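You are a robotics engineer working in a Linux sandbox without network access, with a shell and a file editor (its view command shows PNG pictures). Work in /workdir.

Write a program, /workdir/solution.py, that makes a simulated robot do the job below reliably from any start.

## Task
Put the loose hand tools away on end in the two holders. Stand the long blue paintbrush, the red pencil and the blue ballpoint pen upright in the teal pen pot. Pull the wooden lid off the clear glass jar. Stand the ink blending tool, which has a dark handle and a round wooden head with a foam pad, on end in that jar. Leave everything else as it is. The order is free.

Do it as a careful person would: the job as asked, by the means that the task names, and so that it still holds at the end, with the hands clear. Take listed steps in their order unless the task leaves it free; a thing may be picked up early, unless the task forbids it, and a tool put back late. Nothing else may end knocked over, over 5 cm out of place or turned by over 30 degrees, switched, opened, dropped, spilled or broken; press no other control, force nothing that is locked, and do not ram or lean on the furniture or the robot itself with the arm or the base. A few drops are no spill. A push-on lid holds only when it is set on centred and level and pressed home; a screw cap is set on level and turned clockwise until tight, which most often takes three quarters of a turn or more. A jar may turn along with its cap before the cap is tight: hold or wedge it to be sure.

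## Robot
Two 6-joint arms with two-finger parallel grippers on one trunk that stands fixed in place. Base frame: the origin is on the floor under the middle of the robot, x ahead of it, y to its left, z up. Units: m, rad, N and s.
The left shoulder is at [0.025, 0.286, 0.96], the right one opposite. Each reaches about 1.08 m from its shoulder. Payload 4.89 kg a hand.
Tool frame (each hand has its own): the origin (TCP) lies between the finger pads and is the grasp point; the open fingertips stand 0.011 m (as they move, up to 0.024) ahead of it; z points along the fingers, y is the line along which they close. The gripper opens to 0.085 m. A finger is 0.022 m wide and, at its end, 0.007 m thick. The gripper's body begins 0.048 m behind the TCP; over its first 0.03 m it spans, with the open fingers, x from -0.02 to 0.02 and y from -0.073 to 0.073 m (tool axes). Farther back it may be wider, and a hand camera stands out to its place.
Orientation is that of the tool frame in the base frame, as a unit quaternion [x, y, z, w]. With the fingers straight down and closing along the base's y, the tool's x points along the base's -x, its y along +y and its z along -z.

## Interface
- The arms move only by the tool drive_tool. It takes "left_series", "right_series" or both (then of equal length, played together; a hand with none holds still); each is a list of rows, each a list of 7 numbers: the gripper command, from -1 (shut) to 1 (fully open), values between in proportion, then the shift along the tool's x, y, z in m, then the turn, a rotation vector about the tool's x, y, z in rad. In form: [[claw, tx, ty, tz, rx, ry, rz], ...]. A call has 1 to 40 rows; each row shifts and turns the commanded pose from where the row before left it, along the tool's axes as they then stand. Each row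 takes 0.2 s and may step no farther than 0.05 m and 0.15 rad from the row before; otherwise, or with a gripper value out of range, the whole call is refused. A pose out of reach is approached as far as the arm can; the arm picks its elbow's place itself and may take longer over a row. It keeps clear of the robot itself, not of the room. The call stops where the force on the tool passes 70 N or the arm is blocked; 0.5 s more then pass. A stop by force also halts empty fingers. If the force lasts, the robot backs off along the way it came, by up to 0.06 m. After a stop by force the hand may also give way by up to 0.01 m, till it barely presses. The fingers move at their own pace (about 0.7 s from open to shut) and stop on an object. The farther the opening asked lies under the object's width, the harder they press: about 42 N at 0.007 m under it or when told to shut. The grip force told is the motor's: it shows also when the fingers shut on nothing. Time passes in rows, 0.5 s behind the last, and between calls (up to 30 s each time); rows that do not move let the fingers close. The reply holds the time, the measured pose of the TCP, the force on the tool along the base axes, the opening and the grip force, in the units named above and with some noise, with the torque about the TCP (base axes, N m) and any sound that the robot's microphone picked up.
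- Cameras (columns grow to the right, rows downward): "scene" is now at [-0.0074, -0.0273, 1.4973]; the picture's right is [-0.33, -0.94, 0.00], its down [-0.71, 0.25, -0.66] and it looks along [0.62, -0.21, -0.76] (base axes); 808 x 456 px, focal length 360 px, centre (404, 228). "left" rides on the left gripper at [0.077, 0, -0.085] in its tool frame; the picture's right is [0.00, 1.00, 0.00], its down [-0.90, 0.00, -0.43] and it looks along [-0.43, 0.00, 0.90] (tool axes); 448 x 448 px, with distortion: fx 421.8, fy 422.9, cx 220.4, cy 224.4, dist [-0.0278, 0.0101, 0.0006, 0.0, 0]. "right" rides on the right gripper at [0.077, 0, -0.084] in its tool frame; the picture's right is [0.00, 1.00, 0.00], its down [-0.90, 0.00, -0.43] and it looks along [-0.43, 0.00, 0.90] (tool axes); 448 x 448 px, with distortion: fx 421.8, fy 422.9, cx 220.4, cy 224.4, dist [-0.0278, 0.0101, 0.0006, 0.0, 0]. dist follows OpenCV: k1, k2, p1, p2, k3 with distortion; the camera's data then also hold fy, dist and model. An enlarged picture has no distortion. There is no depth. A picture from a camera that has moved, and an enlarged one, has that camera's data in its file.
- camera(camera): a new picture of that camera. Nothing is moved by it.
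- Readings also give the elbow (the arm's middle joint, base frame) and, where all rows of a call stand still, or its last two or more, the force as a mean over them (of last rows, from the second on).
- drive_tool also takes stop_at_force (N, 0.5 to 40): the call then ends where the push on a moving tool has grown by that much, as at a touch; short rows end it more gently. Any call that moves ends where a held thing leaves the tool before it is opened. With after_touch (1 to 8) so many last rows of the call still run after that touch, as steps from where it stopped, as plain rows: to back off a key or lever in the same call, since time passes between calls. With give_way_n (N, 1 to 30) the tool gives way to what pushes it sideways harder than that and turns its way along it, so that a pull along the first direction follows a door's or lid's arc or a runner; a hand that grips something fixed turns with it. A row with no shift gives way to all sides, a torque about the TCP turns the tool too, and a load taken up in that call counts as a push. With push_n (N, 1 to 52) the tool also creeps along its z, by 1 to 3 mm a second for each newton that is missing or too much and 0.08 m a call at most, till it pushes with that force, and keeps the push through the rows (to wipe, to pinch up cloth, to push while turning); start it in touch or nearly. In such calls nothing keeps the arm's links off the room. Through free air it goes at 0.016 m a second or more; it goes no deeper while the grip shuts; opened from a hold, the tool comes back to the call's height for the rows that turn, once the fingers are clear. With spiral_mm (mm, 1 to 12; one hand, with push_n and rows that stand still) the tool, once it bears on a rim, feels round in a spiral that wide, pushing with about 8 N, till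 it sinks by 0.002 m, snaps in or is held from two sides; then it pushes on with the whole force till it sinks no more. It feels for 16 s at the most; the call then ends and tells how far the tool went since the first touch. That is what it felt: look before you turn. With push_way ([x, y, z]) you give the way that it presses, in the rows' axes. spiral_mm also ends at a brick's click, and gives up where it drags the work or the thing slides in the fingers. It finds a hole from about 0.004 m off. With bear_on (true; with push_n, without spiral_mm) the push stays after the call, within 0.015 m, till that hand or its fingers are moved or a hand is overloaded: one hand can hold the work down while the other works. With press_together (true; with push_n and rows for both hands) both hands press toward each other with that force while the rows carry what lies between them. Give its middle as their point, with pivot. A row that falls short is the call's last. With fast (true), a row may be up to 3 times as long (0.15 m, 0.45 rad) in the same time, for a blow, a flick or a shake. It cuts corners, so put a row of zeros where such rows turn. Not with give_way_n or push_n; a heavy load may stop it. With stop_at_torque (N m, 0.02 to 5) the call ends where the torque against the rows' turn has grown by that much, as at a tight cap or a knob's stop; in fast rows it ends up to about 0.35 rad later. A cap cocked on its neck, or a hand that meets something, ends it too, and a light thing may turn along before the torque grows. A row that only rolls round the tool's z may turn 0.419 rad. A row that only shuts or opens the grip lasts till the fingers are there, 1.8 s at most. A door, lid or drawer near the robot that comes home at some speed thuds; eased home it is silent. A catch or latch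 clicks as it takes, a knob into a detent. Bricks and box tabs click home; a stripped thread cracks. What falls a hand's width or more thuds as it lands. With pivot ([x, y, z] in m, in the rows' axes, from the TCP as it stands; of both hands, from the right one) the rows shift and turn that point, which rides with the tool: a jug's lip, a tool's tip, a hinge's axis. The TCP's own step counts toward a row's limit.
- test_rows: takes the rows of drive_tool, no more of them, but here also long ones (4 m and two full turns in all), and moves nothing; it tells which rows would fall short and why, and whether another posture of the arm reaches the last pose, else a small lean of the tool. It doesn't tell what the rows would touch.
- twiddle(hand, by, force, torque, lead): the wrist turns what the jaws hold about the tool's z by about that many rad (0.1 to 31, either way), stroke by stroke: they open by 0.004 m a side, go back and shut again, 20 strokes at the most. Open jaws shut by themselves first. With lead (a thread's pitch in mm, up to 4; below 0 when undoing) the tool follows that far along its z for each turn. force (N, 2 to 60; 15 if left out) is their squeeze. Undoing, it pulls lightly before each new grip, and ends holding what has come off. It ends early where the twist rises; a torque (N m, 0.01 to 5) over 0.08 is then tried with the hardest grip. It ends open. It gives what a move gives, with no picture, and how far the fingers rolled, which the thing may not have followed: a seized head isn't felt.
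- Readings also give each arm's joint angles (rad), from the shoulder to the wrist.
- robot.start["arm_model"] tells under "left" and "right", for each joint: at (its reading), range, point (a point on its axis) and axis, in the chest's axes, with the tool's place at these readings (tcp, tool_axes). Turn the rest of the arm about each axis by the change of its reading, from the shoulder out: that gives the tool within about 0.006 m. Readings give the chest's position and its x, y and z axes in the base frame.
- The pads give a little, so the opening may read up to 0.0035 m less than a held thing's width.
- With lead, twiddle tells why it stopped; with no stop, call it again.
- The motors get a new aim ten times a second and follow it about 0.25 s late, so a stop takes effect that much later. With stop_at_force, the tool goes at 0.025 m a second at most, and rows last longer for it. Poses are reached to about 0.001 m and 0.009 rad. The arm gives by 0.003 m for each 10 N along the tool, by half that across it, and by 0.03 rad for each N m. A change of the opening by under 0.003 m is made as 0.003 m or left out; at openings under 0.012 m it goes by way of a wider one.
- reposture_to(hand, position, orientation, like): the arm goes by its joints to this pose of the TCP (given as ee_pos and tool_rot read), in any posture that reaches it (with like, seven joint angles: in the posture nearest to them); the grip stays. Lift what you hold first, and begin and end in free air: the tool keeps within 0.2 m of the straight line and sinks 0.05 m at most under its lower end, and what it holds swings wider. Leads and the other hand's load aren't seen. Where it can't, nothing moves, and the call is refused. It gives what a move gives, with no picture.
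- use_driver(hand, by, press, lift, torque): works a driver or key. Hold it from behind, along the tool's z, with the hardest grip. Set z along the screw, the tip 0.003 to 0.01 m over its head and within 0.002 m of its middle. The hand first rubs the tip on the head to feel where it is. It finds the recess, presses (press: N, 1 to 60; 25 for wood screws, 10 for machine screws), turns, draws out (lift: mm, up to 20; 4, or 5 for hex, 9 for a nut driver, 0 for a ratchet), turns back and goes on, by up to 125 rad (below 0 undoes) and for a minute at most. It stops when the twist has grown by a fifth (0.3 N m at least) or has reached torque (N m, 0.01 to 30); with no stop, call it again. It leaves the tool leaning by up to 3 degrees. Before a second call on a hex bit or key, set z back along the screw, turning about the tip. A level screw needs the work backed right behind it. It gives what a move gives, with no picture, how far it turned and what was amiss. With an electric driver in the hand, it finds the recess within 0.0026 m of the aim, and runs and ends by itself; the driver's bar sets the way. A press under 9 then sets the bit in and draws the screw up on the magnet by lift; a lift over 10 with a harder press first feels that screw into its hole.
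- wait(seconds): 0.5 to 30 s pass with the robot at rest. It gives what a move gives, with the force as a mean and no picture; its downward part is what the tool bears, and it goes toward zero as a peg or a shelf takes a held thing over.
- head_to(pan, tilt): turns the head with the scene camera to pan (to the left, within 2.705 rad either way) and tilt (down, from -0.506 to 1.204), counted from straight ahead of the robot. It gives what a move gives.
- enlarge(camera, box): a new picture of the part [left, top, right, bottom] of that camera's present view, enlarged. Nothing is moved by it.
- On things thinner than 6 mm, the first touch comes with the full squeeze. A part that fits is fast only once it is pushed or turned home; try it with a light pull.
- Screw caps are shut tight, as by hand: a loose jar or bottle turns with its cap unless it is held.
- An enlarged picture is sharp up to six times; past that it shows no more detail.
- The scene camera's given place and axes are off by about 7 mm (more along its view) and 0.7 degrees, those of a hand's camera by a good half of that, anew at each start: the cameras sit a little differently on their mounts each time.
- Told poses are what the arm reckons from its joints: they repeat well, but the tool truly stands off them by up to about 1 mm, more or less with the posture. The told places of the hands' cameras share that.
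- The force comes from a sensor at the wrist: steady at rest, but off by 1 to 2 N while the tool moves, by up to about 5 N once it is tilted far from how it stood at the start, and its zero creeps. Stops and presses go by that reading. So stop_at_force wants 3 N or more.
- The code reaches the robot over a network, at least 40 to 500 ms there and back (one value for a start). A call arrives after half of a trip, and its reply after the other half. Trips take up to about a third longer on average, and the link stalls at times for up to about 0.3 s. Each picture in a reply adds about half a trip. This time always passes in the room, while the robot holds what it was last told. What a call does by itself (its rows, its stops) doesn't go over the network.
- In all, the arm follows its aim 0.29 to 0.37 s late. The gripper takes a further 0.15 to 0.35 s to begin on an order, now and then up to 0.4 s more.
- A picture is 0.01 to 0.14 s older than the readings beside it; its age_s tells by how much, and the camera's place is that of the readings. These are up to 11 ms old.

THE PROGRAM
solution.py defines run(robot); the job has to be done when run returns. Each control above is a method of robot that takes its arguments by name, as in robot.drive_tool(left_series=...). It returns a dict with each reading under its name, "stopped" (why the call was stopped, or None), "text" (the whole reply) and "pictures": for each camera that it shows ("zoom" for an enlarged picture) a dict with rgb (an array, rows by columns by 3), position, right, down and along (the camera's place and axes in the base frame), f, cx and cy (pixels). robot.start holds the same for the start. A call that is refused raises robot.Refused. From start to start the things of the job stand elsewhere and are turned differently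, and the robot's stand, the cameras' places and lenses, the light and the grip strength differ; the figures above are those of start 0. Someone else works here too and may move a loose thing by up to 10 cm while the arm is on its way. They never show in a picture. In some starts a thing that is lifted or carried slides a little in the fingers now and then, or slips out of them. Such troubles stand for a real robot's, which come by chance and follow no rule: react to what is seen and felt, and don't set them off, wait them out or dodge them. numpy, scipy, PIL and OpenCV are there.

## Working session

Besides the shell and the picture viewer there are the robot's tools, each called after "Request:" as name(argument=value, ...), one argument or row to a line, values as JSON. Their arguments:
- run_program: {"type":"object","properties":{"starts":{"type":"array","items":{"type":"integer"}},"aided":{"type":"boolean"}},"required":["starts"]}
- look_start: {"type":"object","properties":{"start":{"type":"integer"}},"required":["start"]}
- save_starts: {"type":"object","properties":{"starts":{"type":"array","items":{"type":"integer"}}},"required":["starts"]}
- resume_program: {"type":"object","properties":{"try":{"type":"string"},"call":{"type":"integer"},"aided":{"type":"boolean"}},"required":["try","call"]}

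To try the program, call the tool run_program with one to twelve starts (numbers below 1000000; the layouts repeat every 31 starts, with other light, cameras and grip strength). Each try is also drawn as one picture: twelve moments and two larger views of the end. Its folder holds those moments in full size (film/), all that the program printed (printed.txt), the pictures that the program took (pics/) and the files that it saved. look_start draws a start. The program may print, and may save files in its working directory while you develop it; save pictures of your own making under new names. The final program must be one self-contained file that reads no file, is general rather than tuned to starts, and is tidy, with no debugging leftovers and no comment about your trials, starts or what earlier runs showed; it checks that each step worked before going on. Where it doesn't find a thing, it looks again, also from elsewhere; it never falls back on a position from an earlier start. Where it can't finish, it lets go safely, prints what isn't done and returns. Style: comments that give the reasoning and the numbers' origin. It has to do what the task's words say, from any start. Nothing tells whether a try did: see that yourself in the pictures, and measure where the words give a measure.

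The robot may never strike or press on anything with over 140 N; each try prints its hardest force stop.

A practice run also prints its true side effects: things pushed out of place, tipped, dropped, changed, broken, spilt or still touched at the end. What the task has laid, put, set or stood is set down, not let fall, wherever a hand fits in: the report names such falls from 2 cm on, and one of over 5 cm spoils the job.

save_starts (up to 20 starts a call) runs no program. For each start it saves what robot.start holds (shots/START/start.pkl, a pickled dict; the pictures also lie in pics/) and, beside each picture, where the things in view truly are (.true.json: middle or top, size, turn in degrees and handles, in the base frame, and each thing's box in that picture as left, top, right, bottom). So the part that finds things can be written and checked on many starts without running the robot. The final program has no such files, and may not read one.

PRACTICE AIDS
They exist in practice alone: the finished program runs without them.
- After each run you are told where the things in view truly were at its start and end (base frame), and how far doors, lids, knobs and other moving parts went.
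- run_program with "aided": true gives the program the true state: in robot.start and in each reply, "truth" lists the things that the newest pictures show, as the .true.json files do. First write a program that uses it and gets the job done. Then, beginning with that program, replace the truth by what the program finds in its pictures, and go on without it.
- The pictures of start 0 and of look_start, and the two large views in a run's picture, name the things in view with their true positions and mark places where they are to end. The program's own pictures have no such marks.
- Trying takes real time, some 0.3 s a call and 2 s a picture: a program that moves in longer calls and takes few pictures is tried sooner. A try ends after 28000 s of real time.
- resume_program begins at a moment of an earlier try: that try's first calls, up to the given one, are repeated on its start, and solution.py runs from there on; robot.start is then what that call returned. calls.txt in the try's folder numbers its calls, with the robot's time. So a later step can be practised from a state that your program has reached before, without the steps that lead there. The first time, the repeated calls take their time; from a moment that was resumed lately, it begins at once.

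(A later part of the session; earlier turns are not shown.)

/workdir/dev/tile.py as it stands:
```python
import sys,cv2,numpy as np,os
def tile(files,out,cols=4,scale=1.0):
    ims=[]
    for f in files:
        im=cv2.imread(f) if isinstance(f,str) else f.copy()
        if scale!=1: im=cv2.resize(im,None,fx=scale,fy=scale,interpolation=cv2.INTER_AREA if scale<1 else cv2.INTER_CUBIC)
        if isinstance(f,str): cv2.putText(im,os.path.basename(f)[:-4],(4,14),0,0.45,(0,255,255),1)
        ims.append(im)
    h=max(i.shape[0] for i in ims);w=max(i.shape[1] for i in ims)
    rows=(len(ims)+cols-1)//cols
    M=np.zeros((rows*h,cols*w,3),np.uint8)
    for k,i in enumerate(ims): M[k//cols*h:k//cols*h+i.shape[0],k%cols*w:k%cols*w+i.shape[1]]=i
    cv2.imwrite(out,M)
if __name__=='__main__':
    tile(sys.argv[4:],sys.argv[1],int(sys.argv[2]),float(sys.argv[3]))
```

Request:
run_program(
  starts=[101,102,103,104,105,106,107,108,109,110,111,112],
  aided=true,
)

```text
start 101: the program ran to its end; ended at 43 s after 24 calls; force stops 0; side effects: none; picture: runs/009_start101/film.png
truly, at the start (base frame, m): art brush middle [0.807, 0.256, 0.765], turned 3.0 degrees; teal pen pot middle [0.794, 0.045, 0.809], turned -63.0 degrees; pencil middle [0.683, 0.047, 0.764], turned 111.0 degrees; pen middle [0.747, -0.31, 0.765], turned 25.0 degrees; glass storage jar middle [0.746, -0.138, 0.807], turned -84.0 degrees; ink blending tool middle [0.744, 0.36, 0.775], turned -90.0 degrees; lid middle [0.746, -0.138, 0.857], turned -84.0 degrees
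truly, at the end (base frame, m): art brush middle [0.807, 0.256, 0.765], turned 3.0 degrees; teal pen pot middle [0.794, 0.045, 0.809], turned -63.0 degrees; pencil middle [0.683, 0.047, 0.764], turned 111.0 degrees; pen middle [0.747, -0.31, 0.765], turned 25.0 degrees; glass storage jar middle [0.746, -0.138, 0.807], turned -84.0 degrees; ink blending tool middle [0.744, 0.36, 0.775], turned -90.0 degrees; lid middle [0.746, -0.138, 0.857], turned -84.0 degrees; black rubber mallet middle [0.935, -0.441, 0.775], turned -90.0 degrees; yellow letter n sticker middle [0.945, -0.327, 0.763], turned -176.0 degrees; brown card offcut middle [0.869, -0.486, 0.76], turned -90.0 degrees; yellow letter u sticker middle [0.965, -0.324, 0.763], turned -178.0 degrees; yellow letter f sticker middle [0.985, -0.312, 0.763], turned -152.0 degrees; wax paper sheet middle [1.007, -0.285, 0.762], its own corners [[0.9, -0.306, 0.762], [0.925, -0.356, 0.762], [1.114, -0.262, 0.762], [1.096, -0.224, 0.762]], 100% lying open; yellow letter n sticker middle [1.014, -0.299, 0.763], turned -126.0 degrees; cream card offcut middle [0.866, -0.557, 0.76], turned -65.0 degrees; yellow letter p sticker middle [1.039, -0.283, 0.763], turned -170.0 degrees
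truly, parts that move: embossing folder lid turns from 0 (shut) to 78 (open) degrees: -0 at the start, -0 to -0 on the way, -0 at the end; press crank turns from 0 (shut) to 360 (open) degrees: 0 at the start, 0 to 0 on the way, 0 at the end; press bed slides from 0 (shut) to 165 (open) mm: 0 at the start, 0 to 0 on the way, 0 at the end; bottom page margin turns from -150 (shut) to 150 (open) degrees: 0 at the start, 0 to 0 on the way, 0 at the end; lower page margin turns from -150 (shut) to 150 (open) degrees: -0 at the start, -0 to -0 on the way, -0 at the end

start 102: the program ran to its end; ended at 41 s after 24 calls; force stops 0; side effects: none; picture: runs/009_start102/film.png
truly, at the start (base frame, m): art brush middle [0.883, 0.178, 0.765], turned -87.0 degrees; teal pen pot middle [0.695, -0.04, 0.809], turned -2.0 degrees; pencil middle [0.689, 0.211, 0.764], turned -33.0 degrees; pen middle [0.726, -0.407, 0.765], turned -108.0 degrees; glass storage jar middle [0.846, -0.17, 0.807], turned -79.0 degrees; ink blending tool middle [0.794, 0.36, 0.775], turned -90.0 degrees
truly, at the end (base frame, m): art brush middle [0.883, 0.178, 0.765], turned -87.0 degrees; teal pen pot middle [0.695, -0.04, 0.809], turned -2.0 degrees; pencil middle [0.689, 0.211, 0.764], turned -33.0 degrees; pen middle [0.726, -0.407, 0.765], turned -108.0 degrees; glass storage jar middle [0.846, -0.17, 0.807], turned -79.0 degrees; ink blending tool middle [0.794, 0.36, 0.775], turned -90.0 degrees; lid middle [0.846, -0.17, 0.857], turned -79.0 degrees; brown card offcut middle [0.919, -0.486, 0.76], turned -90.0 degrees; cream card offcut middle [0.916, -0.557, 0.76], turned -65.0 degrees; black rubber mallet middle [0.985, -0.441, 0.775], turned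 -90.0 degrees; yellow letter n sticker middle [0.995, -0.327, 0.763], turned -176.0 degrees; yellow letter u sticker middle [1.015, -0.324, 0.763], turned -178.0 degrees; yellow letter f sticker middle [1.035, -0.312, 0.763], turned -152.0 degrees; wax paper sheet middle [1.057, -0.285, 0.762], its own corners [[0.95, -0.306, 0.762], [0.975, -0.356, 0.762], [1.164, -0.262, 0.762], [1.146, -0.224, 0.762]], 100% lying open; yellow letter n sticker middle [1.064, -0.299, 0.763], turned -126.0 degrees; yellow letter p sticker middle [1.089, -0.283, 0.763], turned -170.0 degrees
truly, parts that move: embossing folder lid turns from 0 (shut) to 78 (open) degrees: -0 at the start, -0 to -0 on the way, -0 at the end; press crank turns from 0 (shut) to 360 (open) degrees: 0 at the start, 0 to 0 on the way, 0 at the end; press bed slides from 0 (shut) to 165 (open) mm: 0 at the start, 0 to 0 on the way, 0 at the end; bottom page margin turns from -150 (shut) to 150 (open) degrees: 0 at the start, 0 to 0 on the way, 0 at the end; lower page margin turns from -150 (shut) to 150 (open) degrees: -0 at the start, -0 to -0 on the way, -0 at the end

start 103: the program ran to its end; ended at 40 s after 22 calls; force stops 0; side effects: none; picture: runs/009_start103/film.png
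truly, at the start (base frame, m): art brush middle [0.708, 0.099, 0.765], turned -98.0 degrees; teal pen pot middle [0.899, -0.062, 0.809], turned -145.0 degrees; pencil middle [0.879, 0.173, 0.764], turned 116.0 degrees; pen middle [0.726, -0.449, 0.765], turned -44.0 degrees; glass storage jar middle [0.748, -0.213, 0.807], turned 155.0 degrees; ink blending tool middle [0.844, 0.31, 0.775], turned -90.0 degrees; lid middle [0.748, -0.213, 0.857], turned 155.0 degrees
truly, at the end (base frame, m): art brush middle [0.708, 0.099, 0.765], turned -98.0 degrees; teal pen pot middle [0.899, -0.062, 0.809], turned -145.0 degrees; pencil middle [0.879, 0.173, 0.764], turned 116.0 degrees; pen middle [0.726, -0.449, 0.765], turned -44.0 degrees; glass storage jar middle [0.748, -0.213, 0.807], turned 155.0 degrees; ink blending tool middle [0.844, 0.31, 0.775], turned -90.0 degrees; lid middle [0.748, -0.213, 0.857], turned 155.0 degrees; brown card offcut middle [0.969, -0.536, 0.76], turned -90.0 degrees; cream card offcut middle [0.967, -0.607, 0.76], turned -65.0 degrees; black rubber mallet middle [1.035, -0.491, 0.775], turned -90.0 degrees; yellow letter n sticker middle [1.045, -0.376, 0.763], turned -176.0 degrees; yellow letter u sticker middle [1.066, -0.374, 0.763], turned -178.0 degrees; yellow letter f sticker middle [1.085, -0.362, 0.763], turned -152.0 degrees; wax paper sheet middle [1.107, -0.335, 0.762], its own corners [[1.0, -0.356, 0.762], [1.025, -0.406, 0.762], [1.214, -0.311, 0.762], [1.196, -0.274, 0.762]], 100% lying open; yellow letter n sticker middle [1.114, -0.349, 0.763], turned -126.0 degrees
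truly, parts that move: embossing folder lid turns from 0 (shut) to 78 (open) degrees: -0 at the start, -0 to -0 on the way, -0 at the end; press crank turns from 0 (shut) to 360 (open) degrees: 0 at the start, 0 to 0 on the way, 0 at the end; press bed slides from 0 (shut) to 165 (open) mm: 0 at the start, 0 to 0 on the way, 0 at the end; bottom page margin turns from -150 (shut) to 150 (open) degrees: 0 at the start, 0 to 0 on the way, 0 at the end; lower page margin turns from -150 (shut) to 150 (open) degrees: -0 at the start, -0 to -0 on the way, -0 at the end
teal pen pot no clear way for the right arm

start 104: the program ran to its end; ended at 41 s after 24 calls; force stops 0; side effects: none; picture: runs/009_start104/film.png
truly, at the start (base frame, m): art brush middle [0.765, 0.006, 0.765], turned 88.0 degrees; teal pen pot middle [0.745, -0.177, 0.809], turned -2.0 degrees; pencil middle [0.639, -0.029, 0.764], turned 145.0 degrees; pen middle [0.613, -0.363, 0.765], turned 122.0 degrees; glass storage jar middle [0.734, -0.405, 0.807], turned -25.0 degrees; ink blending tool middle [0.744, 0.26, 0.775], turned -90.0 degrees; lid middle [0.734, -0.405, 0.857], turned -25.0 degrees
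truly, at the end (base frame, m): art brush middle [0.765, 0.006, 0.765], turned 88.0 degrees; teal pen pot middle [0.745, -0.177, 0.809], turned -2.0 degrees; pencil middle [0.639, -0.029, 0.764], turned 145.0 degrees; pen middle [0.613, -0.363, 0.765], turned 122.0 degrees; glass storage jar middle [0.734, -0.405, 0.807], turned -25.0 degrees; ink blending tool middle [0.744, 0.26, 0.775], turned -90.0 degrees; lid middle [0.734, -0.405, 0.857], turned -25.0 degrees; blue banner die-cut middle [0.994, 0.054, 0.762], turned -90.0 degrees; beige camera print card middle [1.0, 0.006, 0.762], turned -90.0 degrees; bottom page margin middle [0.94, -0.172, 0.762], turned to 0.0 degrees (shut -150.0, open 150.0); yellow ticket die-cut middle [1.007, 0.09, 0.763], turned -90.0 degrees; dark brown paper strip middle [1.024, -0.075, 0.763], its own corners [[1.154, 0.004, 0.762], [0.891, -0.149, 0.762], [0.894, -0.154, 0.762], [1.157, -0.001, 0.762]], 100% lying open; lower page margin middle [0.986, -0.171, 0.762], turned to -0.0 degrees (shut -150.0, open 150.0); blue and white label middle [1.082, 0.037, 0.762], turned -90.0 degrees; yellow letter n sticker middle [0.945, -0.427, 0.763], turned -176.0 degrees; brown card offcut middle [0.869, -0.586, 0.76], turned -90.0 degrees
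truly, parts that move: embossing folder lid turns from 0 (shut) to 78 (open) degrees: -0 at the start, -0 to -0 on the way, -0 at the end; press crank turns from 0 (shut) to 360 (open) degrees: 0 at the start, 0 to 0 on the way, 0 at the end; press bed slides from 0 (shut) to 165 (open) mm: 0 at the start, 0 to 0 on the way, 0 at the end; bottom page margin turns from -150 (shut) to 150 (open) degrees: 0 at the start, 0 to 0 on the way, 0 at the end; lower page margin turns from -150 (shut) to 150 (open) degrees: -0 at the start, -0 to -0 on the way, -0 at the end

start 105: the program ran to its end; ended at 44 s after 24 calls; force stops 0; side effects: none; picture: runs/009_start105/film.png
truly, at the start (base frame, m): art brush middle [0.841, 0.173, 0.765], turned -60.0 degrees; teal pen pot middle [0.714, 0.019, 0.809], turned 169.0 degrees; pencil middle [0.638, 0.249, 0.764], turned 90.0 degrees; pen middle [0.754, -0.338, 0.765], turned -6.0 degrees; glass storage jar middle [0.773, -0.124, 0.807], turned -157.0 degrees; ink blending tool middle [0.794, 0.36, 0.775], turned -90.0 degrees; lid middle [0.773, -0.124, 0.857], turned -157.0 degrees
truly, at the end (base frame, m): art brush middle [0.841, 0.173, 0.765], turned -60.0 degrees; teal pen pot middle [0.714, 0.019, 0.809], turned 169.0 degrees; pencil middle [0.638, 0.249, 0.764], turned 90.0 degrees; pen middle [0.754, -0.338, 0.765], turned -6.0 degrees; glass storage jar middle [0.773, -0.124, 0.807], turned -157.0 degrees; ink blending tool middle [0.794, 0.36, 0.775], turned -90.0 degrees; lid middle [0.773, -0.124, 0.857], turned -157.0 degrees; brown card offcut middle [0.919, -0.486, 0.76], turned -90.0 degrees; black rubber mallet middle [0.985, -0.441, 0.775], turned -90.0 degrees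; yellow letter n sticker middle [0.995, -0.327, 0.763], turned -176.0 degrees; yellow letter u sticker middle [1.015, -0.324, 0.763], turned -178.0 degrees; cream card offcut middle [0.916, -0.557, 0.76], turned -65.0 degrees; yellow letter f sticker middle [1.035, -0.312, 0.763], turned -152.0 degrees; wax paper sheet middle [1.057, -0.285, 0.762], its own corners [[0.95, -0.306, 0.762], [0.975, -0.356, 0.762], [1.164, -0.262, 0.762], [1.146, -0.224, 0.762]], 100% lying open; yellow letter n sticker middle [1.064, -0.299, 0.763], turned -126.0 degrees; yellow letter p sticker middle [1.089, -0.283, 0.763], turned -170.0 degrees
truly, parts that move: embossing folder lid turns from 0 (shut) to 78 (open) degrees: -0 at the start, -0 to -0 on the way, -0 at the end; press crank turns from 0 (shut) to 360 (open) degrees: 0 at the start, 0 to 0 on the way, 0 at the end; press bed slides from 0 (shut) to 165 (open) mm: 0 at the start, 0 to 0 on the way, 0 at the end; bottom page margin turns from -150 (shut) to 150 (open) degrees: 0 at the start, 0 to 0 on the way, 0 at the end; lower page margin turns from -150 (shut) to 150 (open) degrees: -0 at the start, -0 to -0 on the way, -0 at the end

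start 106: the program ran to its end; ended at 55 s after 24 calls; force stops 0; side effects: none; picture: runs/009_start106/film.png
truly, at the start (base frame, m): art brush middle [0.752, 0.244, 0.765], turned 3.0 degrees; teal pen pot middle [0.835, 0.028, 0.809], turned 173.0 degrees; pencil middle [0.815, 0.142, 0.764], turned -1.0 degrees; pen middle [0.82, -0.255, 0.765], turned -56.0 degrees; glass storage jar middle [0.671, -0.309, 0.807], turned -99.0 degrees; ink blending tool middle [0.794, 0.31, 0.775], turned -90.0 degrees; lid middle [0.671, -0.309, 0.857], turned -99.0 degrees
truly, at the end (base frame, m): art brush middle [0.752, 0.244, 0.765], turned 3.0 degrees; teal pen pot middle [0.835, 0.028, 0.809], turned 173.0 degrees; pencil middle [0.815, 0.142, 0.764], turned -1.0 degrees; pen middle [0.82, -0.255, 0.765], turned -56.0 degrees; glass storage jar middle [0.671, -0.309, 0.807], turned -99.0 degrees; ink blending tool middle [0.794, 0.31, 0.775], turned -90.0 degrees; lid middle [0.671, -0.309, 0.857], turned -99.0 degrees; yellow letter n sticker middle [0.995, -0.377, 0.763], turned -176.0 degrees; bottom page margin middle [0.99, -0.122, 0.762], turned to 0.0 degrees (shut -150.0, open 150.0); yellow letter u sticker middle [1.015, -0.374, 0.763], turned -178.0 degrees; yellow letter f sticker middle [1.035, -0.362, 0.763], turned -152.0 degrees; black rubber mallet middle [0.985, -0.491, 0.775], turned -90.0 degrees; wax paper sheet middle [1.057, -0.335, 0.762], its own corners [[0.95, -0.356, 0.762], [0.975, -0.406, 0.762], [1.164, -0.312, 0.762], [1.146, -0.274, 0.762]], 100% lying open; lower page margin middle [1.036, -0.121, 0.762], turned to -0.0 degrees (shut -150.0, open 150.0); yellow letter n sticker middle [1.064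, -0.349, 0.763], turned -126.0 degrees; yellow letter p sticker middle [1.089, -0.333, 0.763], turned -170.0 degrees
truly, parts that move: embossing folder lid turns from 0 (shut) to 78 (open) degrees: -0 at the start, -0 to -0 on the way, -0 at the end; press crank turns from 0 (shut) to 360 (open) degrees: 0 at the start, 0 to 0 on the way, 0 at the end; press bed slides from 0 (shut) to 165 (open) mm: 0 at the start, 0 to 0 on the way, 0 at the end; bottom page margin turns from -150 (shut) to 150 (open) degrees: 0 at the start, 0 to 0 on the way, 0 at the end; lower page margin turns from -150 (shut) to 150 (open) degrees: -0 at the start, -0 to -0 on the way, -0 at the end

start 107: the program ran to its end; ended at 36 s after 22 calls; force stops 0; side effects: none; picture: runs/009_start107/film.png
truly, at the start (base frame, m): art brush middle [0.866, 0.201, 0.765], turned -65.0 degrees; teal pen pot middle [0.916, -0.147, 0.809], turned 79.0 degrees; pencil middle [0.775, 0.201, 0.764], turned 87.0 degrees; pen middle [0.822, -0.367, 0.765], turned -91.0 degrees; glass storage jar middle [0.735, -0.163, 0.807], turned -142.0 degrees; ink blending tool middle [0.844, 0.36, 0.775], turned -90.0 degrees; lid middle [0.735, -0.163, 0.857], turned -142.0 degrees
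truly, at the end (base frame, m): art brush middle [0.866, 0.201, 0.765], turned -65.0 degrees; teal pen pot middle [0.916, -0.147, 0.809], turned 79.0 degrees; pencil middle [0.775, 0.201, 0.764], turned 87.0 degrees; pen middle [0.822, -0.367, 0.765], turned -91.0 degrees; glass storage jar middle [0.735, -0.163, 0.807], turned -142.0 degrees; ink blending tool middle [0.844, 0.36, 0.775], turned -90.0 degrees; lid middle [0.735, -0.163, 0.857], turned -142.0 degrees; brown card offcut middle [0.969, -0.486, 0.76], turned -90.0 degrees; black rubber mallet middle [1.035, -0.441, 0.775], turned -90.0 degrees; yellow letter n sticker middle [1.045, -0.326, 0.763], turned -176.0 degrees; cream card offcut middle [0.967, -0.557, 0.76], turned -65.0 degrees; yellow letter u sticker middle [1.066, -0.324, 0.763], turned -178.0 degrees; yellow letter f sticker middle [1.085, -0.312, 0.763], turned -152.0 degrees; wax paper sheet middle [1.107, -0.285, 0.762], its own corners [[1.0, -0.306, 0.762], [1.025, -0.356, 0.762], [1.214, -0.261, 0.762], [1.196, -0.224, 0.762]], 100% lying open; yellow letter n sticker middle [1.114, -0.299, 0.763], turned -126.0 degrees; yellow letter p sticker middle [1.139, -0.283, 0.763], turned -170.0 degrees
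truly, parts that move: embossing folder lid turns from 0 (shut) to 78 (open) degrees: -0 at the start, -0 to -0 on the way, -0 at the end; press crank turns from 0 (shut) to 360 (open) degrees: 0 at the start, 0 to 0 on the way, 0 at the end; press bed slides from 0 (shut) to 165 (open) mm: 0 at the start, 0 to 0 on the way, 0 at the end; bottom page margin turns from -150 (shut) to 150 (open) degrees: 0 at the start, 0 to 0 on the way, 0 at the end; lower page margin turns from -150 (shut) to 150 (open) degrees: -0 at the start, -0 to -0 on the way, -0 at the end
teal pen pot no clear way for the right arm

start 108: the program ran to its end; ended at 48 s after 24 calls; force stops 0; side effects: none; picture: runs/009_start108/film.png
truly, at the start (base frame, m): art brush middle [0.73, 0.073, 0.765], turned 113.0 degrees; teal pen pot middle [0.826, -0.096, 0.809], turned -81.0 degrees; pencil middle [0.685, -0.09, 0.764], turned 26.0 degrees; pen middle [0.668, -0.348, 0.765], turned -74.0 degrees; glass storage jar middle [0.808, -0.327, 0.807], turned -40.0 degrees; ink blending tool middle [0.744, 0.31, 0.775], turned -90.0 degrees; lid middle [0.808, -0.327, 0.857], turned -40.0 degrees
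truly, at the end (base frame, m): art brush middle [0.73, 0.073, 0.765], turned 113.0 degrees; teal pen pot middle [0.826, -0.096, 0.809], turned -81.0 degrees; pencil middle [0.685, -0.09, 0.764], turned 26.0 degrees; pen middle [0.668, -0.348, 0.765], turned -74.0 degrees; glass storage jar middle [0.808, -0.327, 0.807], turned -40.0 degrees; ink blending tool middle [0.744, 0.31, 0.775], turned -90.0 degrees; lid middle [0.808, -0.327, 0.857], turned -40.0 degrees; blue banner die-cut middle [0.994, 0.104, 0.762], turned -90.0 degrees; beige camera print card middle [1.001, 0.056, 0.762], turned -90.0 degrees; brown card offcut middle [0.869, -0.536, 0.76], turned -90.0 degrees; black rubber mallet middle [0.935, -0.491, 0.775], turned -90.0 degrees; yellow letter n sticker middle [0.945, -0.377, 0.763], turned -176.0 degrees; yellow ticket die-cut middle [1.007, 0.14, 0.763], turned -90.0 degrees; bottom page margin middle [0.94, -0.122, 0.762], turned to 0.0 degrees (shut -150.0, open 150.0); yellow letter u sticker middle [0.965, -0.374, 0.763], turned -178.0 degrees; yellow tab die-cut middle [1.033, 0.085, 0.763], turned -90.0 degrees
truly, parts that move: embossing folder lid turns from 0 (shut) to 78 (open) degrees: -0 at the start, -0 to -0 on the way, -0 at the end; press crank turns from 0 (shut) to 360 (open) degrees: 0 at the start, 0 to 0 on the way, 0 at the end; press bed slides from 0 (shut) to 165 (open) mm: 0 at the start, 0 to 0 on the way, 0 at the end; bottom page margin turns from -150 (shut) to 150 (open) degrees: 0 at the start, 0 to 0 on the way, 0 at the end; lower page margin turns from -150 (shut) to 150 (open) degrees: -0 at the start, -0 to -0 on the way, -0 at the end

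start 109: the program ran to its end; ended at 48 s after 24 calls; force stops 0; side effects: none; picture: runs/009_start109/film.png
truly, at the start (base frame, m): art brush middle [0.632, -0.003, 0.765], turned 54.0 degrees; teal pen pot middle [0.78, -0.255, 0.809], turned 154.0 degrees; pencil middle [0.826, -0.09, 0.764], turned -89.0 degrees; pen middle [0.638, -0.29, 0.765], turned -80.0 degrees; glass storage jar middle [0.695, -0.454, 0.807], turned -103.0 degrees; ink blending tool middle [0.744, 0.26, 0.775], turned -90.0 degrees; lid middle [0.695, -0.454, 0.857], turned -103.0 degrees
truly, at the end (base frame, m): art brush middle [0.632, -0.003, 0.765], turned 54.0 degrees; teal pen pot middle [0.78, -0.255, 0.809], turned 154.0 degrees; pencil middle [0.826, -0.09, 0.764], turned -89.0 degrees; pen middle [0.638, -0.29, 0.765], turned -80.0 degrees; glass storage jar middle [0.695, -0.454, 0.807], turned -103.0 degrees; ink blending tool middle [0.744, 0.26, 0.775], turned -90.0 degrees; lid middle [0.695, -0.454, 0.857], turned -103.0 degrees; cream note paper middle [0.905, 0.5, 0.76], its own corners [[0.851, 0.57, 0.76], [0.851, 0.43, 0.76], [0.959, 0.43, 0.76], [0.959, 0.57, 0.76]], 100% lying open; yellow ticket die-cut middle [1.007, 0.09, 0.763], turned -90.0 degrees; bottom page margin middle [0.941, -0.171, 0.762], turned to 0.0 degrees (shut -150.0, open 150.0); blue banner die-cut middle [0.994, 0.054, 0.762], turned -90.0 degrees; yellow letter n sticker middle [0.945, -0.426, 0.763], turned -176.0 degrees; yellow letter u sticker middle [0.966, -0.424, 0.763], turned -178.0 degrees; black rubber mallet middle [0.935, -0.541, 0.775], turned -90.0 degrees; beige camera print card middle [1.0, 0.006, 0.762], turned -90.0 degrees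; lower page margin middle [0.986, -0.171, 0.762], turned to -0.0 degrees (shut -150.0, open 150.0)
truly, parts that move: embossing folder lid turns from 0 (shut) to 78 (open) degrees: -0 at the start, -0 to -0 on the way, -0 at the end; press crank turns from 0 (shut) to 360 (open) degrees: 0 at the start, 0 to 0 on the way, 0 at the end; press bed slides from 0 (shut) to 165 (open) mm: 0 at the start, 0 to 0 on the way, 0 at the end; bottom page margin turns from -150 (shut) to 150 (open) degrees: 0 at the start, 0 to 0 on the way, 0 at the end; lower page margin turns from -150 (shut) to 150 (open) degrees: -0 at the start, -0 to -0 on the way, -0 at the end

start 110: the program ran to its end; ended at 48 s after 24 calls; force stops 0; side effects: none; picture: runs/009_start110/film.png
truly, at the start (base frame, m): art brush middle [0.856, 0.248, 0.765], turned 4.0 degrees; teal pen pot middle [0.824, -0.135, 0.809], turned -66.0 degrees; pencil middle [0.681, 0.006, 0.764], turned -135.0 degrees; pen middle [0.67, -0.165, 0.765], turned 63.0 degrees; glass storage jar middle [0.842, -0.453, 0.807], turned 44.0 degrees; ink blending tool middle [0.794, 0.31, 0.775], turned -90.0 degrees; lid middle [0.842, -0.453, 0.857], turned 44.0 degrees
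truly, at the end (base frame, m): art brush middle [0.856, 0.248, 0.765], turned 4.0 degrees; teal pen pot middle [0.824, -0.135, 0.809], turned -66.0 degrees; pencil middle [0.681, 0.006, 0.764], turned -135.0 degrees; pen middle [0.67, -0.165, 0.765], turned 63.0 degrees; glass storage jar middle [0.842, -0.453, 0.807], turned 44.0 degrees; ink blending tool middle [0.794, 0.31, 0.775], turned -90.0 degrees; lid middle [0.842, -0.453, 0.857], turned 44.0 degrees; bottom page margin middle [0.991, -0.121, 0.762], turned to 0.0 degrees (shut -150.0, open 150.0); lower page margin middle [1.036, -0.121, 0.762], turned to -0.0 degrees (shut -150.0, open 150.0); yellow letter n sticker middle [0.995, -0.376, 0.763], turned -176.0 degrees; yellow letter u sticker middle [1.016, -0.374, 0.763], turned -178.0 degrees
truly, parts that move: embossing folder lid turns from 0 (shut) to 78 (open) degrees: -0 at the start, -0 to -0 on the way, -0 at the end; press crank turns from 0 (shut) to 360 (open) degrees: 0 at the start, 0 to 0 on the way, 0 at the end; press bed slides from 0 (shut) to 165 (open) mm: 0 at the start, 0 to 0 on the way, 0 at the end; bottom page margin turns from -150 (shut) to 150 (open) degrees: 0 at the start, 0 to 0 on the way, 0 at the end; lower page margin turns from -150 (shut) to 150 (open) degrees: -0 at the start, -0 to -0 on the way, -0 at the end

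start 111: the program ran to its end; ended at 42 s after 24 calls; force stops 0; side effects: none; picture: runs/009_start111/film.png
truly, at the start (base frame, m): art brush middle [0.757, 0.112, 0.765], turned 95.0 degrees; teal pen pot middle [0.769, -0.139, 0.809], turned -82.0 degrees; pencil middle [0.672, 0.116, 0.764], turned -96.0 degrees; pen middle [0.75, -0.59, 0.765], turned -144.0 degrees; glass storage jar middle [0.797, -0.431, 0.807], turned -117.0 degrees; ink blending tool middle [0.744, 0.26, 0.775], turned -90.0 degrees; lid middle [0.797, -0.431, 0.857], turned -117.0 degrees
truly, at the end (base frame, m): art brush middle [0.757, 0.112, 0.765], turned 95.0 degrees; teal pen pot middle [0.769, -0.139, 0.809], turned -82.0 degrees; pencil middle [0.672, 0.116, 0.764], turned -96.0 degrees; pen middle [0.75, -0.59, 0.765], turned -144.0 degrees; glass storage jar middle [0.797, -0.431, 0.807], turned -117.0 degrees; ink blending tool middle [0.744, 0.26, 0.775], turned -90.0 degrees; lid middle [0.797, -0.431, 0.857], turned -117.0 degrees; brown card offcut middle [0.869, -0.586, 0.76], turned -90.0 degrees; cream card offcut middle [0.867, -0.657, 0.76], turned -65.0 degrees; black rubber mallet middle [0.935, -0.541, 0.775], turned -90.0 degrees; yellow letter n sticker middle [0.945, -0.426, 0.763], turned -176.0 degrees; yellow letter u sticker middle [0.966, -0.424, 0.763], turned -178.0 degrees; blank photo paper middle [0.93, -0.8, 0.76], turned -90.0 degrees; yellow letter f sticker middle [0.985, -0.412, 0.763], turned -152.0 degrees; yellow letter n sticker middle [1.014, -0.399, 0.763], turned -126.0 degrees; wax paper sheet middle [1.007, -0.385, 0.762], its own corners [[0.9, -0.406, 0.762], [0.925, -0.456, 0.762], [1.114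, -0.361, 0.762], [1.096, -0.324, 0.762]], 100% lying open
truly, parts that move: embossing folder lid turns from 0 (shut) to 78 (open) degrees: -0 at the start, -0 to -0 on the way, -0 at the end; press crank turns from 0 (shut) to 360 (open) degrees: 0 at the start, 0 to 0 on the way, 0 at the end; press bed slides from 0 (shut) to 165 (open) mm: 0 at the start, 0 to 0 on the way, 0 at the end; bottom page margin turns from -150 (shut) to 150 (open) degrees: 0 at the start, 0 to 0 on the way, 0 at the end; lower page margin turns from -150 (shut) to 150 (open) degrees: -0 at the start, -0 to -0 on the way, -0 at the end

start 112: the program ran to its end; ended at 47 s after 24 calls; force stops 0; side effects: none; picture: runs/009_start112/film.png
truly, at the start (base frame, m): art brush middle [0.853, 0.293, 0.765], turned -179.0 degrees; teal pen pot middle [0.872, 0.162, 0.809], turned -175.0 degrees; pencil middle [0.712, 0.053, 0.764], turned 98.0 degrees; pen middle [0.825, -0.514, 0.765], turned 58.0 degrees; glass storage jar middle [0.727, -0.183, 0.807], turned -105.0 degrees; ink blending tool middle [0.794, 0.36, 0.775], turned -90.0 degrees; lid middle [0.727, -0.183, 0.857], turned -105.0 degrees
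truly, at the end (base frame, m): art brush middle [0.853, 0.293, 0.765], turned -179.0 degrees; teal pen pot middle [0.872, 0.162, 0.809], turned -175.0 degrees; pencil middle [0.712, 0.053, 0.764], turned 98.0 degrees; pen middle [0.825, -0.514, 0.765], turned 58.0 degrees; glass storage jar middle [0.727, -0.183, 0.807], turned -105.0 degrees; ink blending tool middle [0.794, 0.36, 0.775], turned -90.0 degrees; brown card offcut middle [0.919, -0.486, 0.76], turned -90.0 degrees; cream card offcut middle [0.916, -0.557, 0.76], turned -65.0 degrees; black rubber mallet middle [0.985, -0.441, 0.775], turned -90.0 degrees; blank photo paper middle [0.98, -0.7, 0.76], turned -90.0 degrees; yellow letter n sticker middle [0.995, -0.327, 0.763], turned -176.0 degrees; yellow letter u sticker middle [1.015, -0.324, 0.763], turned -178.0 degrees; yellow letter f sticker middle [1.035, -0.312, 0.763], turned -152.0 degrees; lid middle [0.727, -0.183, 0.857], turned -105.0 degrees; yellow letter n sticker middle [1.064, -0.299, 0.763], turned -126.0 degrees; wax paper sheet middle [1.057, -0.285, 0.762], its own corners [[0.95, -0.306, 0.762], [0.975, -0.356, 0.762], [1.164, -0.262, 0.762], [1.146, -0.224, 0.762]], 100% lying open
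truly, parts that move: embossing folder lid turns from 0 (shut) to 78 (open) degrees: -0 at the start, -0 to -0 on the way, -0 at the end; press crank turns from 0 (shut) to 360 (open) degrees: 0 at the start, 0 to 0 on the way, 0 at the end; press bed slides from 0 (shut) to 165 (open) mm: 0 at the start, 0 to 0 on the way, 0 at the end; bottom page margin turns from -150 (shut) to 150 (open) degrees: 0 at the start, 0 to 0 on the way, 0 at the end; lower page margin turns from -150 (shut) to 150 (open) degrees: -0 at the start, -0 to -0 on the way, -0 at the end
```

```bash
cd /workdir && cat > dev/ds.py <<'E'
import pickle,glob,cv2,numpy as np,sys
sys.path.insert(0,'/workdir/dev')
from tile import tile
def load(run):
    L=pickle.load(open(run+'/log.pkl','rb'))
    for e in L:
        e['pic']['rgb']=cv2.imdecode(e['pic']['rgb'],1); e['run']=run
    return L
def runs(pat): return sorted(glob.glob('/workdir/runs/'+pat))
def bgr(e,text=None):
    im=e['pic']['rgb'][:,:,::-1].copy(); cv2.putText(im,text or e['run'].split('start')[-1]+' '+e['tag'],(4,16),0,0.6,(0,255,255),1); return im
E
python3 - <<'E'
import sys; sys.path.insert(0,'/workdir/dev')
from ds import *
ims=[]
for r in runs('009*'):
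    L=load(r); t=[e for e in L if e['tag']=='tile1'][0]
    ims.append(bgr(t)[0:380,0:700])
tile(ims,'/workdir/view/a.png',3,0.72)
E
```

```text
(no output)
```

View /workdir/view/a.png

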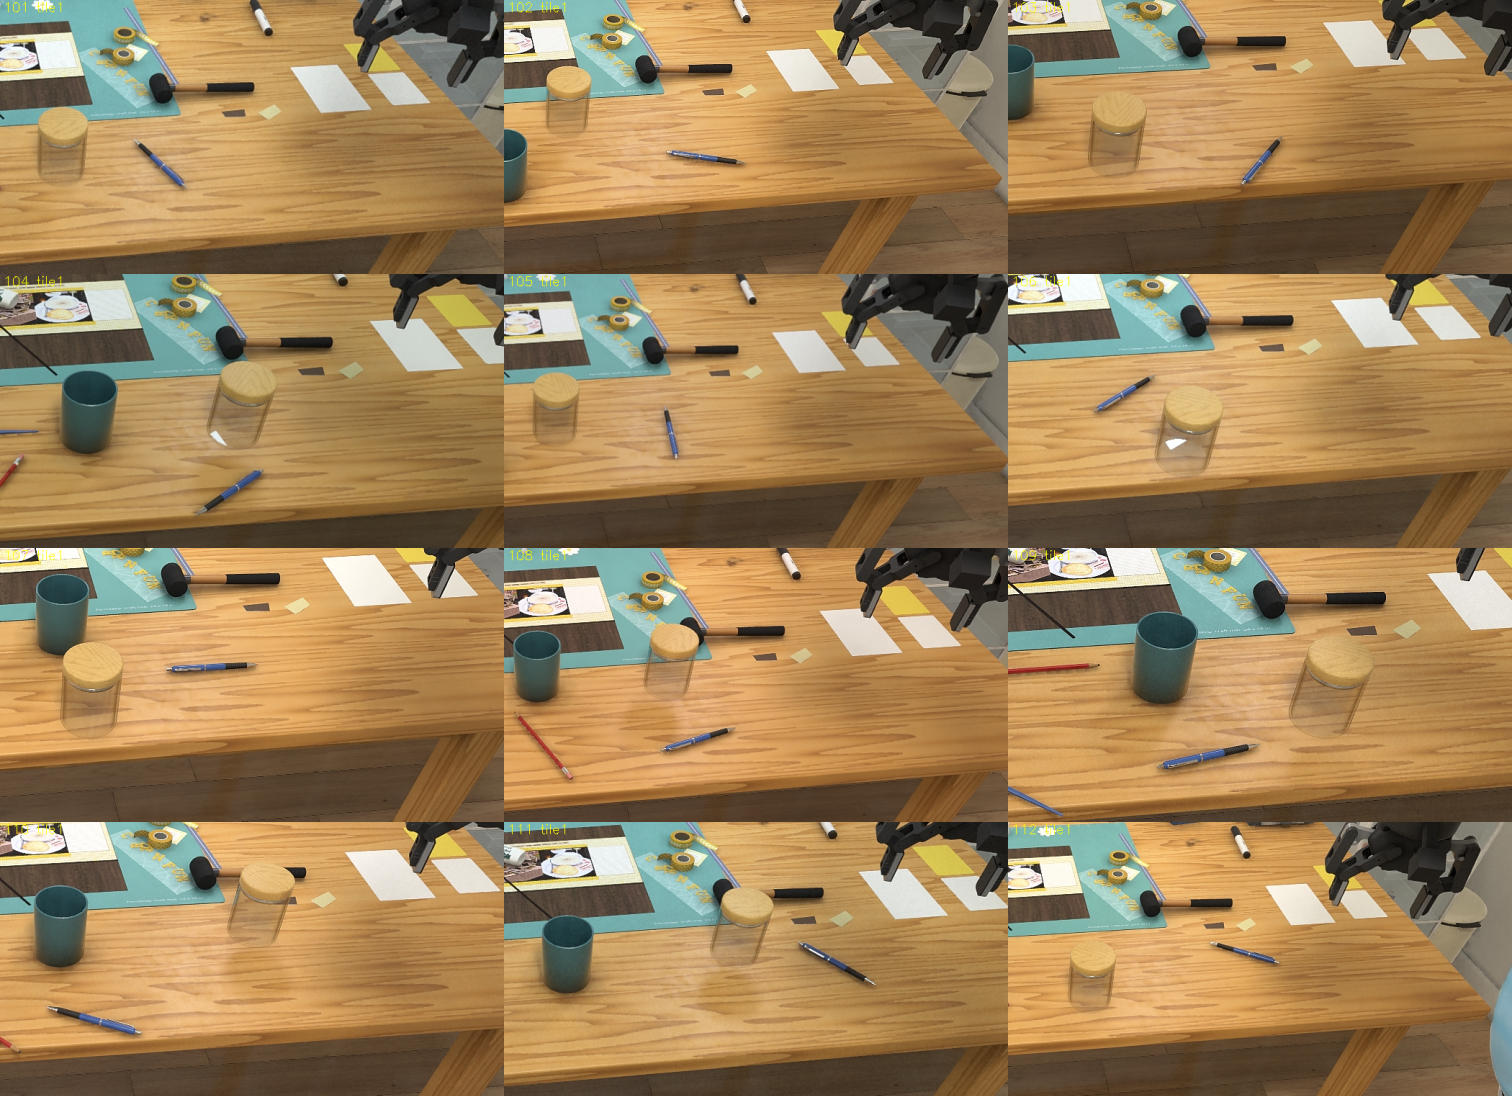

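```bash
cd /workdir && python3 - <<'E'
import sys; sys.path.insert(0,'/workdir/dev')
from ds import *
ims=[]
for r in runs('009*'):
    L=load(r)
    s=''
    for tag in ('scene','tile0','tile1','art brush','pen'):
        t=[e for e in L if e['tag']==tag][0]; im=t['pic']['rgb'].astype(float)
        m=(im[...,0]>im[...,1]*1.15)&(im[...,1]>im[...,2]*1.3)&(im[...,0]>120)
        s+=' %s f=%.0f %s'%(tag,t['pic']['f'],np.median(im[m],0).astype(int))
    print(r[-3:],s)
    if r[-3:] in ('104','108','111'):
        t=[e for e in L if e['tag']=='tile1'][0]; im=np.log(cv2.GaussianBlur(t['pic']['rgb'].astype('f'),(0,0),1.0)+8)[40:340,0:500]
        a=im[...,0]-im[...,1]; b=im[...,2]-im[...,1]; l=im[...,1]
        a-=np.median(a); b-=np.median(b); l=l-np.median(l)
        # direction of grain variation
        m=(abs(a)<0.12)&(abs(b)<0.2)&(abs(l)<0.4)
        print(np.cov(np.stack([a[m],b[m],l[m]]))*1e4)
        for f,k in ((a,1200),(b,600),(a+0.3*b+0.05*l,1500)): ims.append(cv2.cvtColor(np.clip(128+k*f,0,255).astype('uint8'),8))
tile(ims,'/workdir/view/a.png',3,0.9)
E
```

```text
101  scene f=303 [168 130  83] tile0 f=864 [190 149  89] tile1 f=864 [188 146  87] art brush f=422 [192 150  91] pen f=422 [232 176 105]
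102  scene f=286 [158 121  78] tile0 f=815 [205 153  88] tile1 f=815 [184 137  79] art brush f=422 [185 140  81] pen f=422 [218 166 102]
103  scene f=332 [155 116  74] tile0 f=946 [188 141  81] tile1 f=946 [180 134  76] art brush f=422 [161 121  74] pen f=422 [188 141  85]
104  scene f=333 [167 131  81] tile0 f=950 [172 136  79] tile1 f=950 [168 133  78] art brush f=422 [188 136  78] pen f=422 [181 139  84]
[[  8.54074951 -13.68624991 -18.17577852]
 [-13.68624991  41.87011579  25.0548496 ]
 [-18.17577852  25.0548496  118.19987432]]
105  scene f=280 [155 119  77] tile0 f=797 [186 141  83] tile1 f=797 [179 135  79] art brush f=422 [183 139  81] pen f=422 [190 152  94]
106  scene f=330 [162 128  85] tile0 f=940 [197 153  91] tile1 f=940 [186 144  85] art brush f=422 [181 136  82] pen f=422 [221 163  98]
107  scene f=360 [167 127  84] tile0 f=1027 [206 154  90] tile1 f=1027 [191 142  81] art brush f=422 [170 124  72] pen f=422 [228 163  91]
108  scene f=303 [162 120  76] tile0 f=865 [203 149  86] tile1 f=865 [194 141  80] art brush f=422 [188 139  82] pen f=422 [196 146  86]
[[  8.81131303 -14.07688652 -21.42053244]
 [-14.07688652  38.83577985  35.68471866]
 [-21.42053244  35.68471866 127.53594793]]
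109  scene f=379 [171 131  85] tile0 f=1081 [196 149  87] tile1 f=1081 [191 144  85] art brush f=422 [208 156  93] pen f=422 [183 136  81]
110  scene f=342 [162 124  82] tile0 f=974 [204 153  91] tile1 f=974 [193 145  85] art brush f=422 [189 148  93] pen f=422 [197 149  94]
111  scene f=317 [165 127  81] tile0 f=903 [191 147  87] tile1 f=903 [183 141  83] art brush f=422 [209 155  96] pen f=422 [190 141  81]
[[  8.88742894 -14.02307001 -18.52826692]
 [-14.02307001  39.97018351  29.98917246]
 [-18.52826692  29.98917246 112.37149001]]
112  scene f=276 [158 119  75] tile0 f=786 [207 154  86] tile1 f=786 [188 138  78] art brush f=422 [183 142  86] pen f=422 [198 149  88]
```

View /workdir/view/a.png

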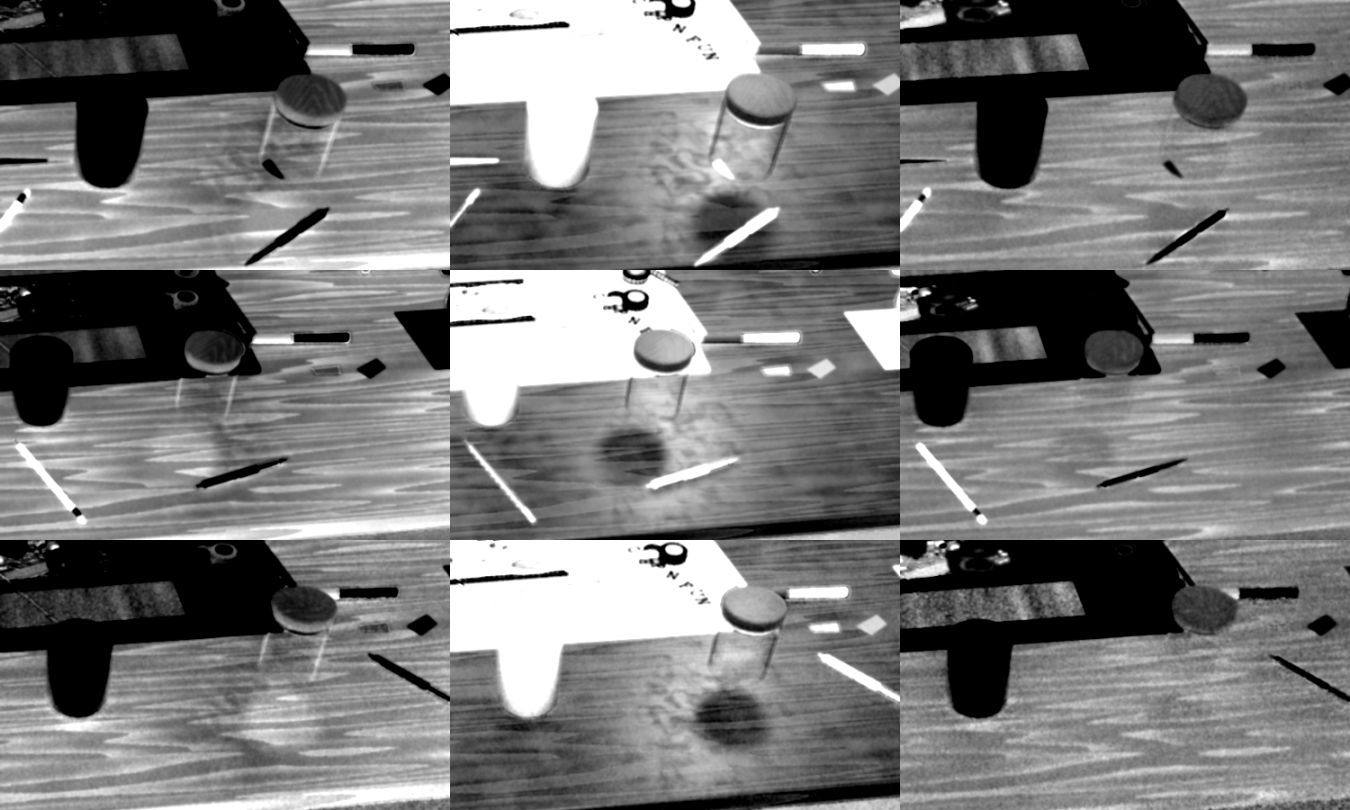

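```bash
cd /workdir && python3 - <<'E'
import sys,pickle; sys.path.insert(0,'/workdir/dev')
from ds import *
ims=[];ims2=[]
for n in ('z3','z4','open0','open1','sideopen2'):
    r=pickle.load(open(f'runs/005_start0/{n}.pkl','rb'))[0]; p=list(r['pictures'].values())[0]
    im=p['rgb'][:,:,::-1]
    if im.shape[1]>500: im=im[4:452,180:628]
    ims.append(im.copy())
    g=np.log(cv2.GaussianBlur(im[...,0].astype('f'),(0,0),0.8)+8); g=g-cv2.GaussianBlur(g,(0,0),4)
    ims2.append(cv2.cvtColor(np.clip(128+700*g,0,255).astype('uint8'),8))
tile(ims+ims2,'/workdir/view/a.png',5,0.68)
E
```

```text
(no output)
```

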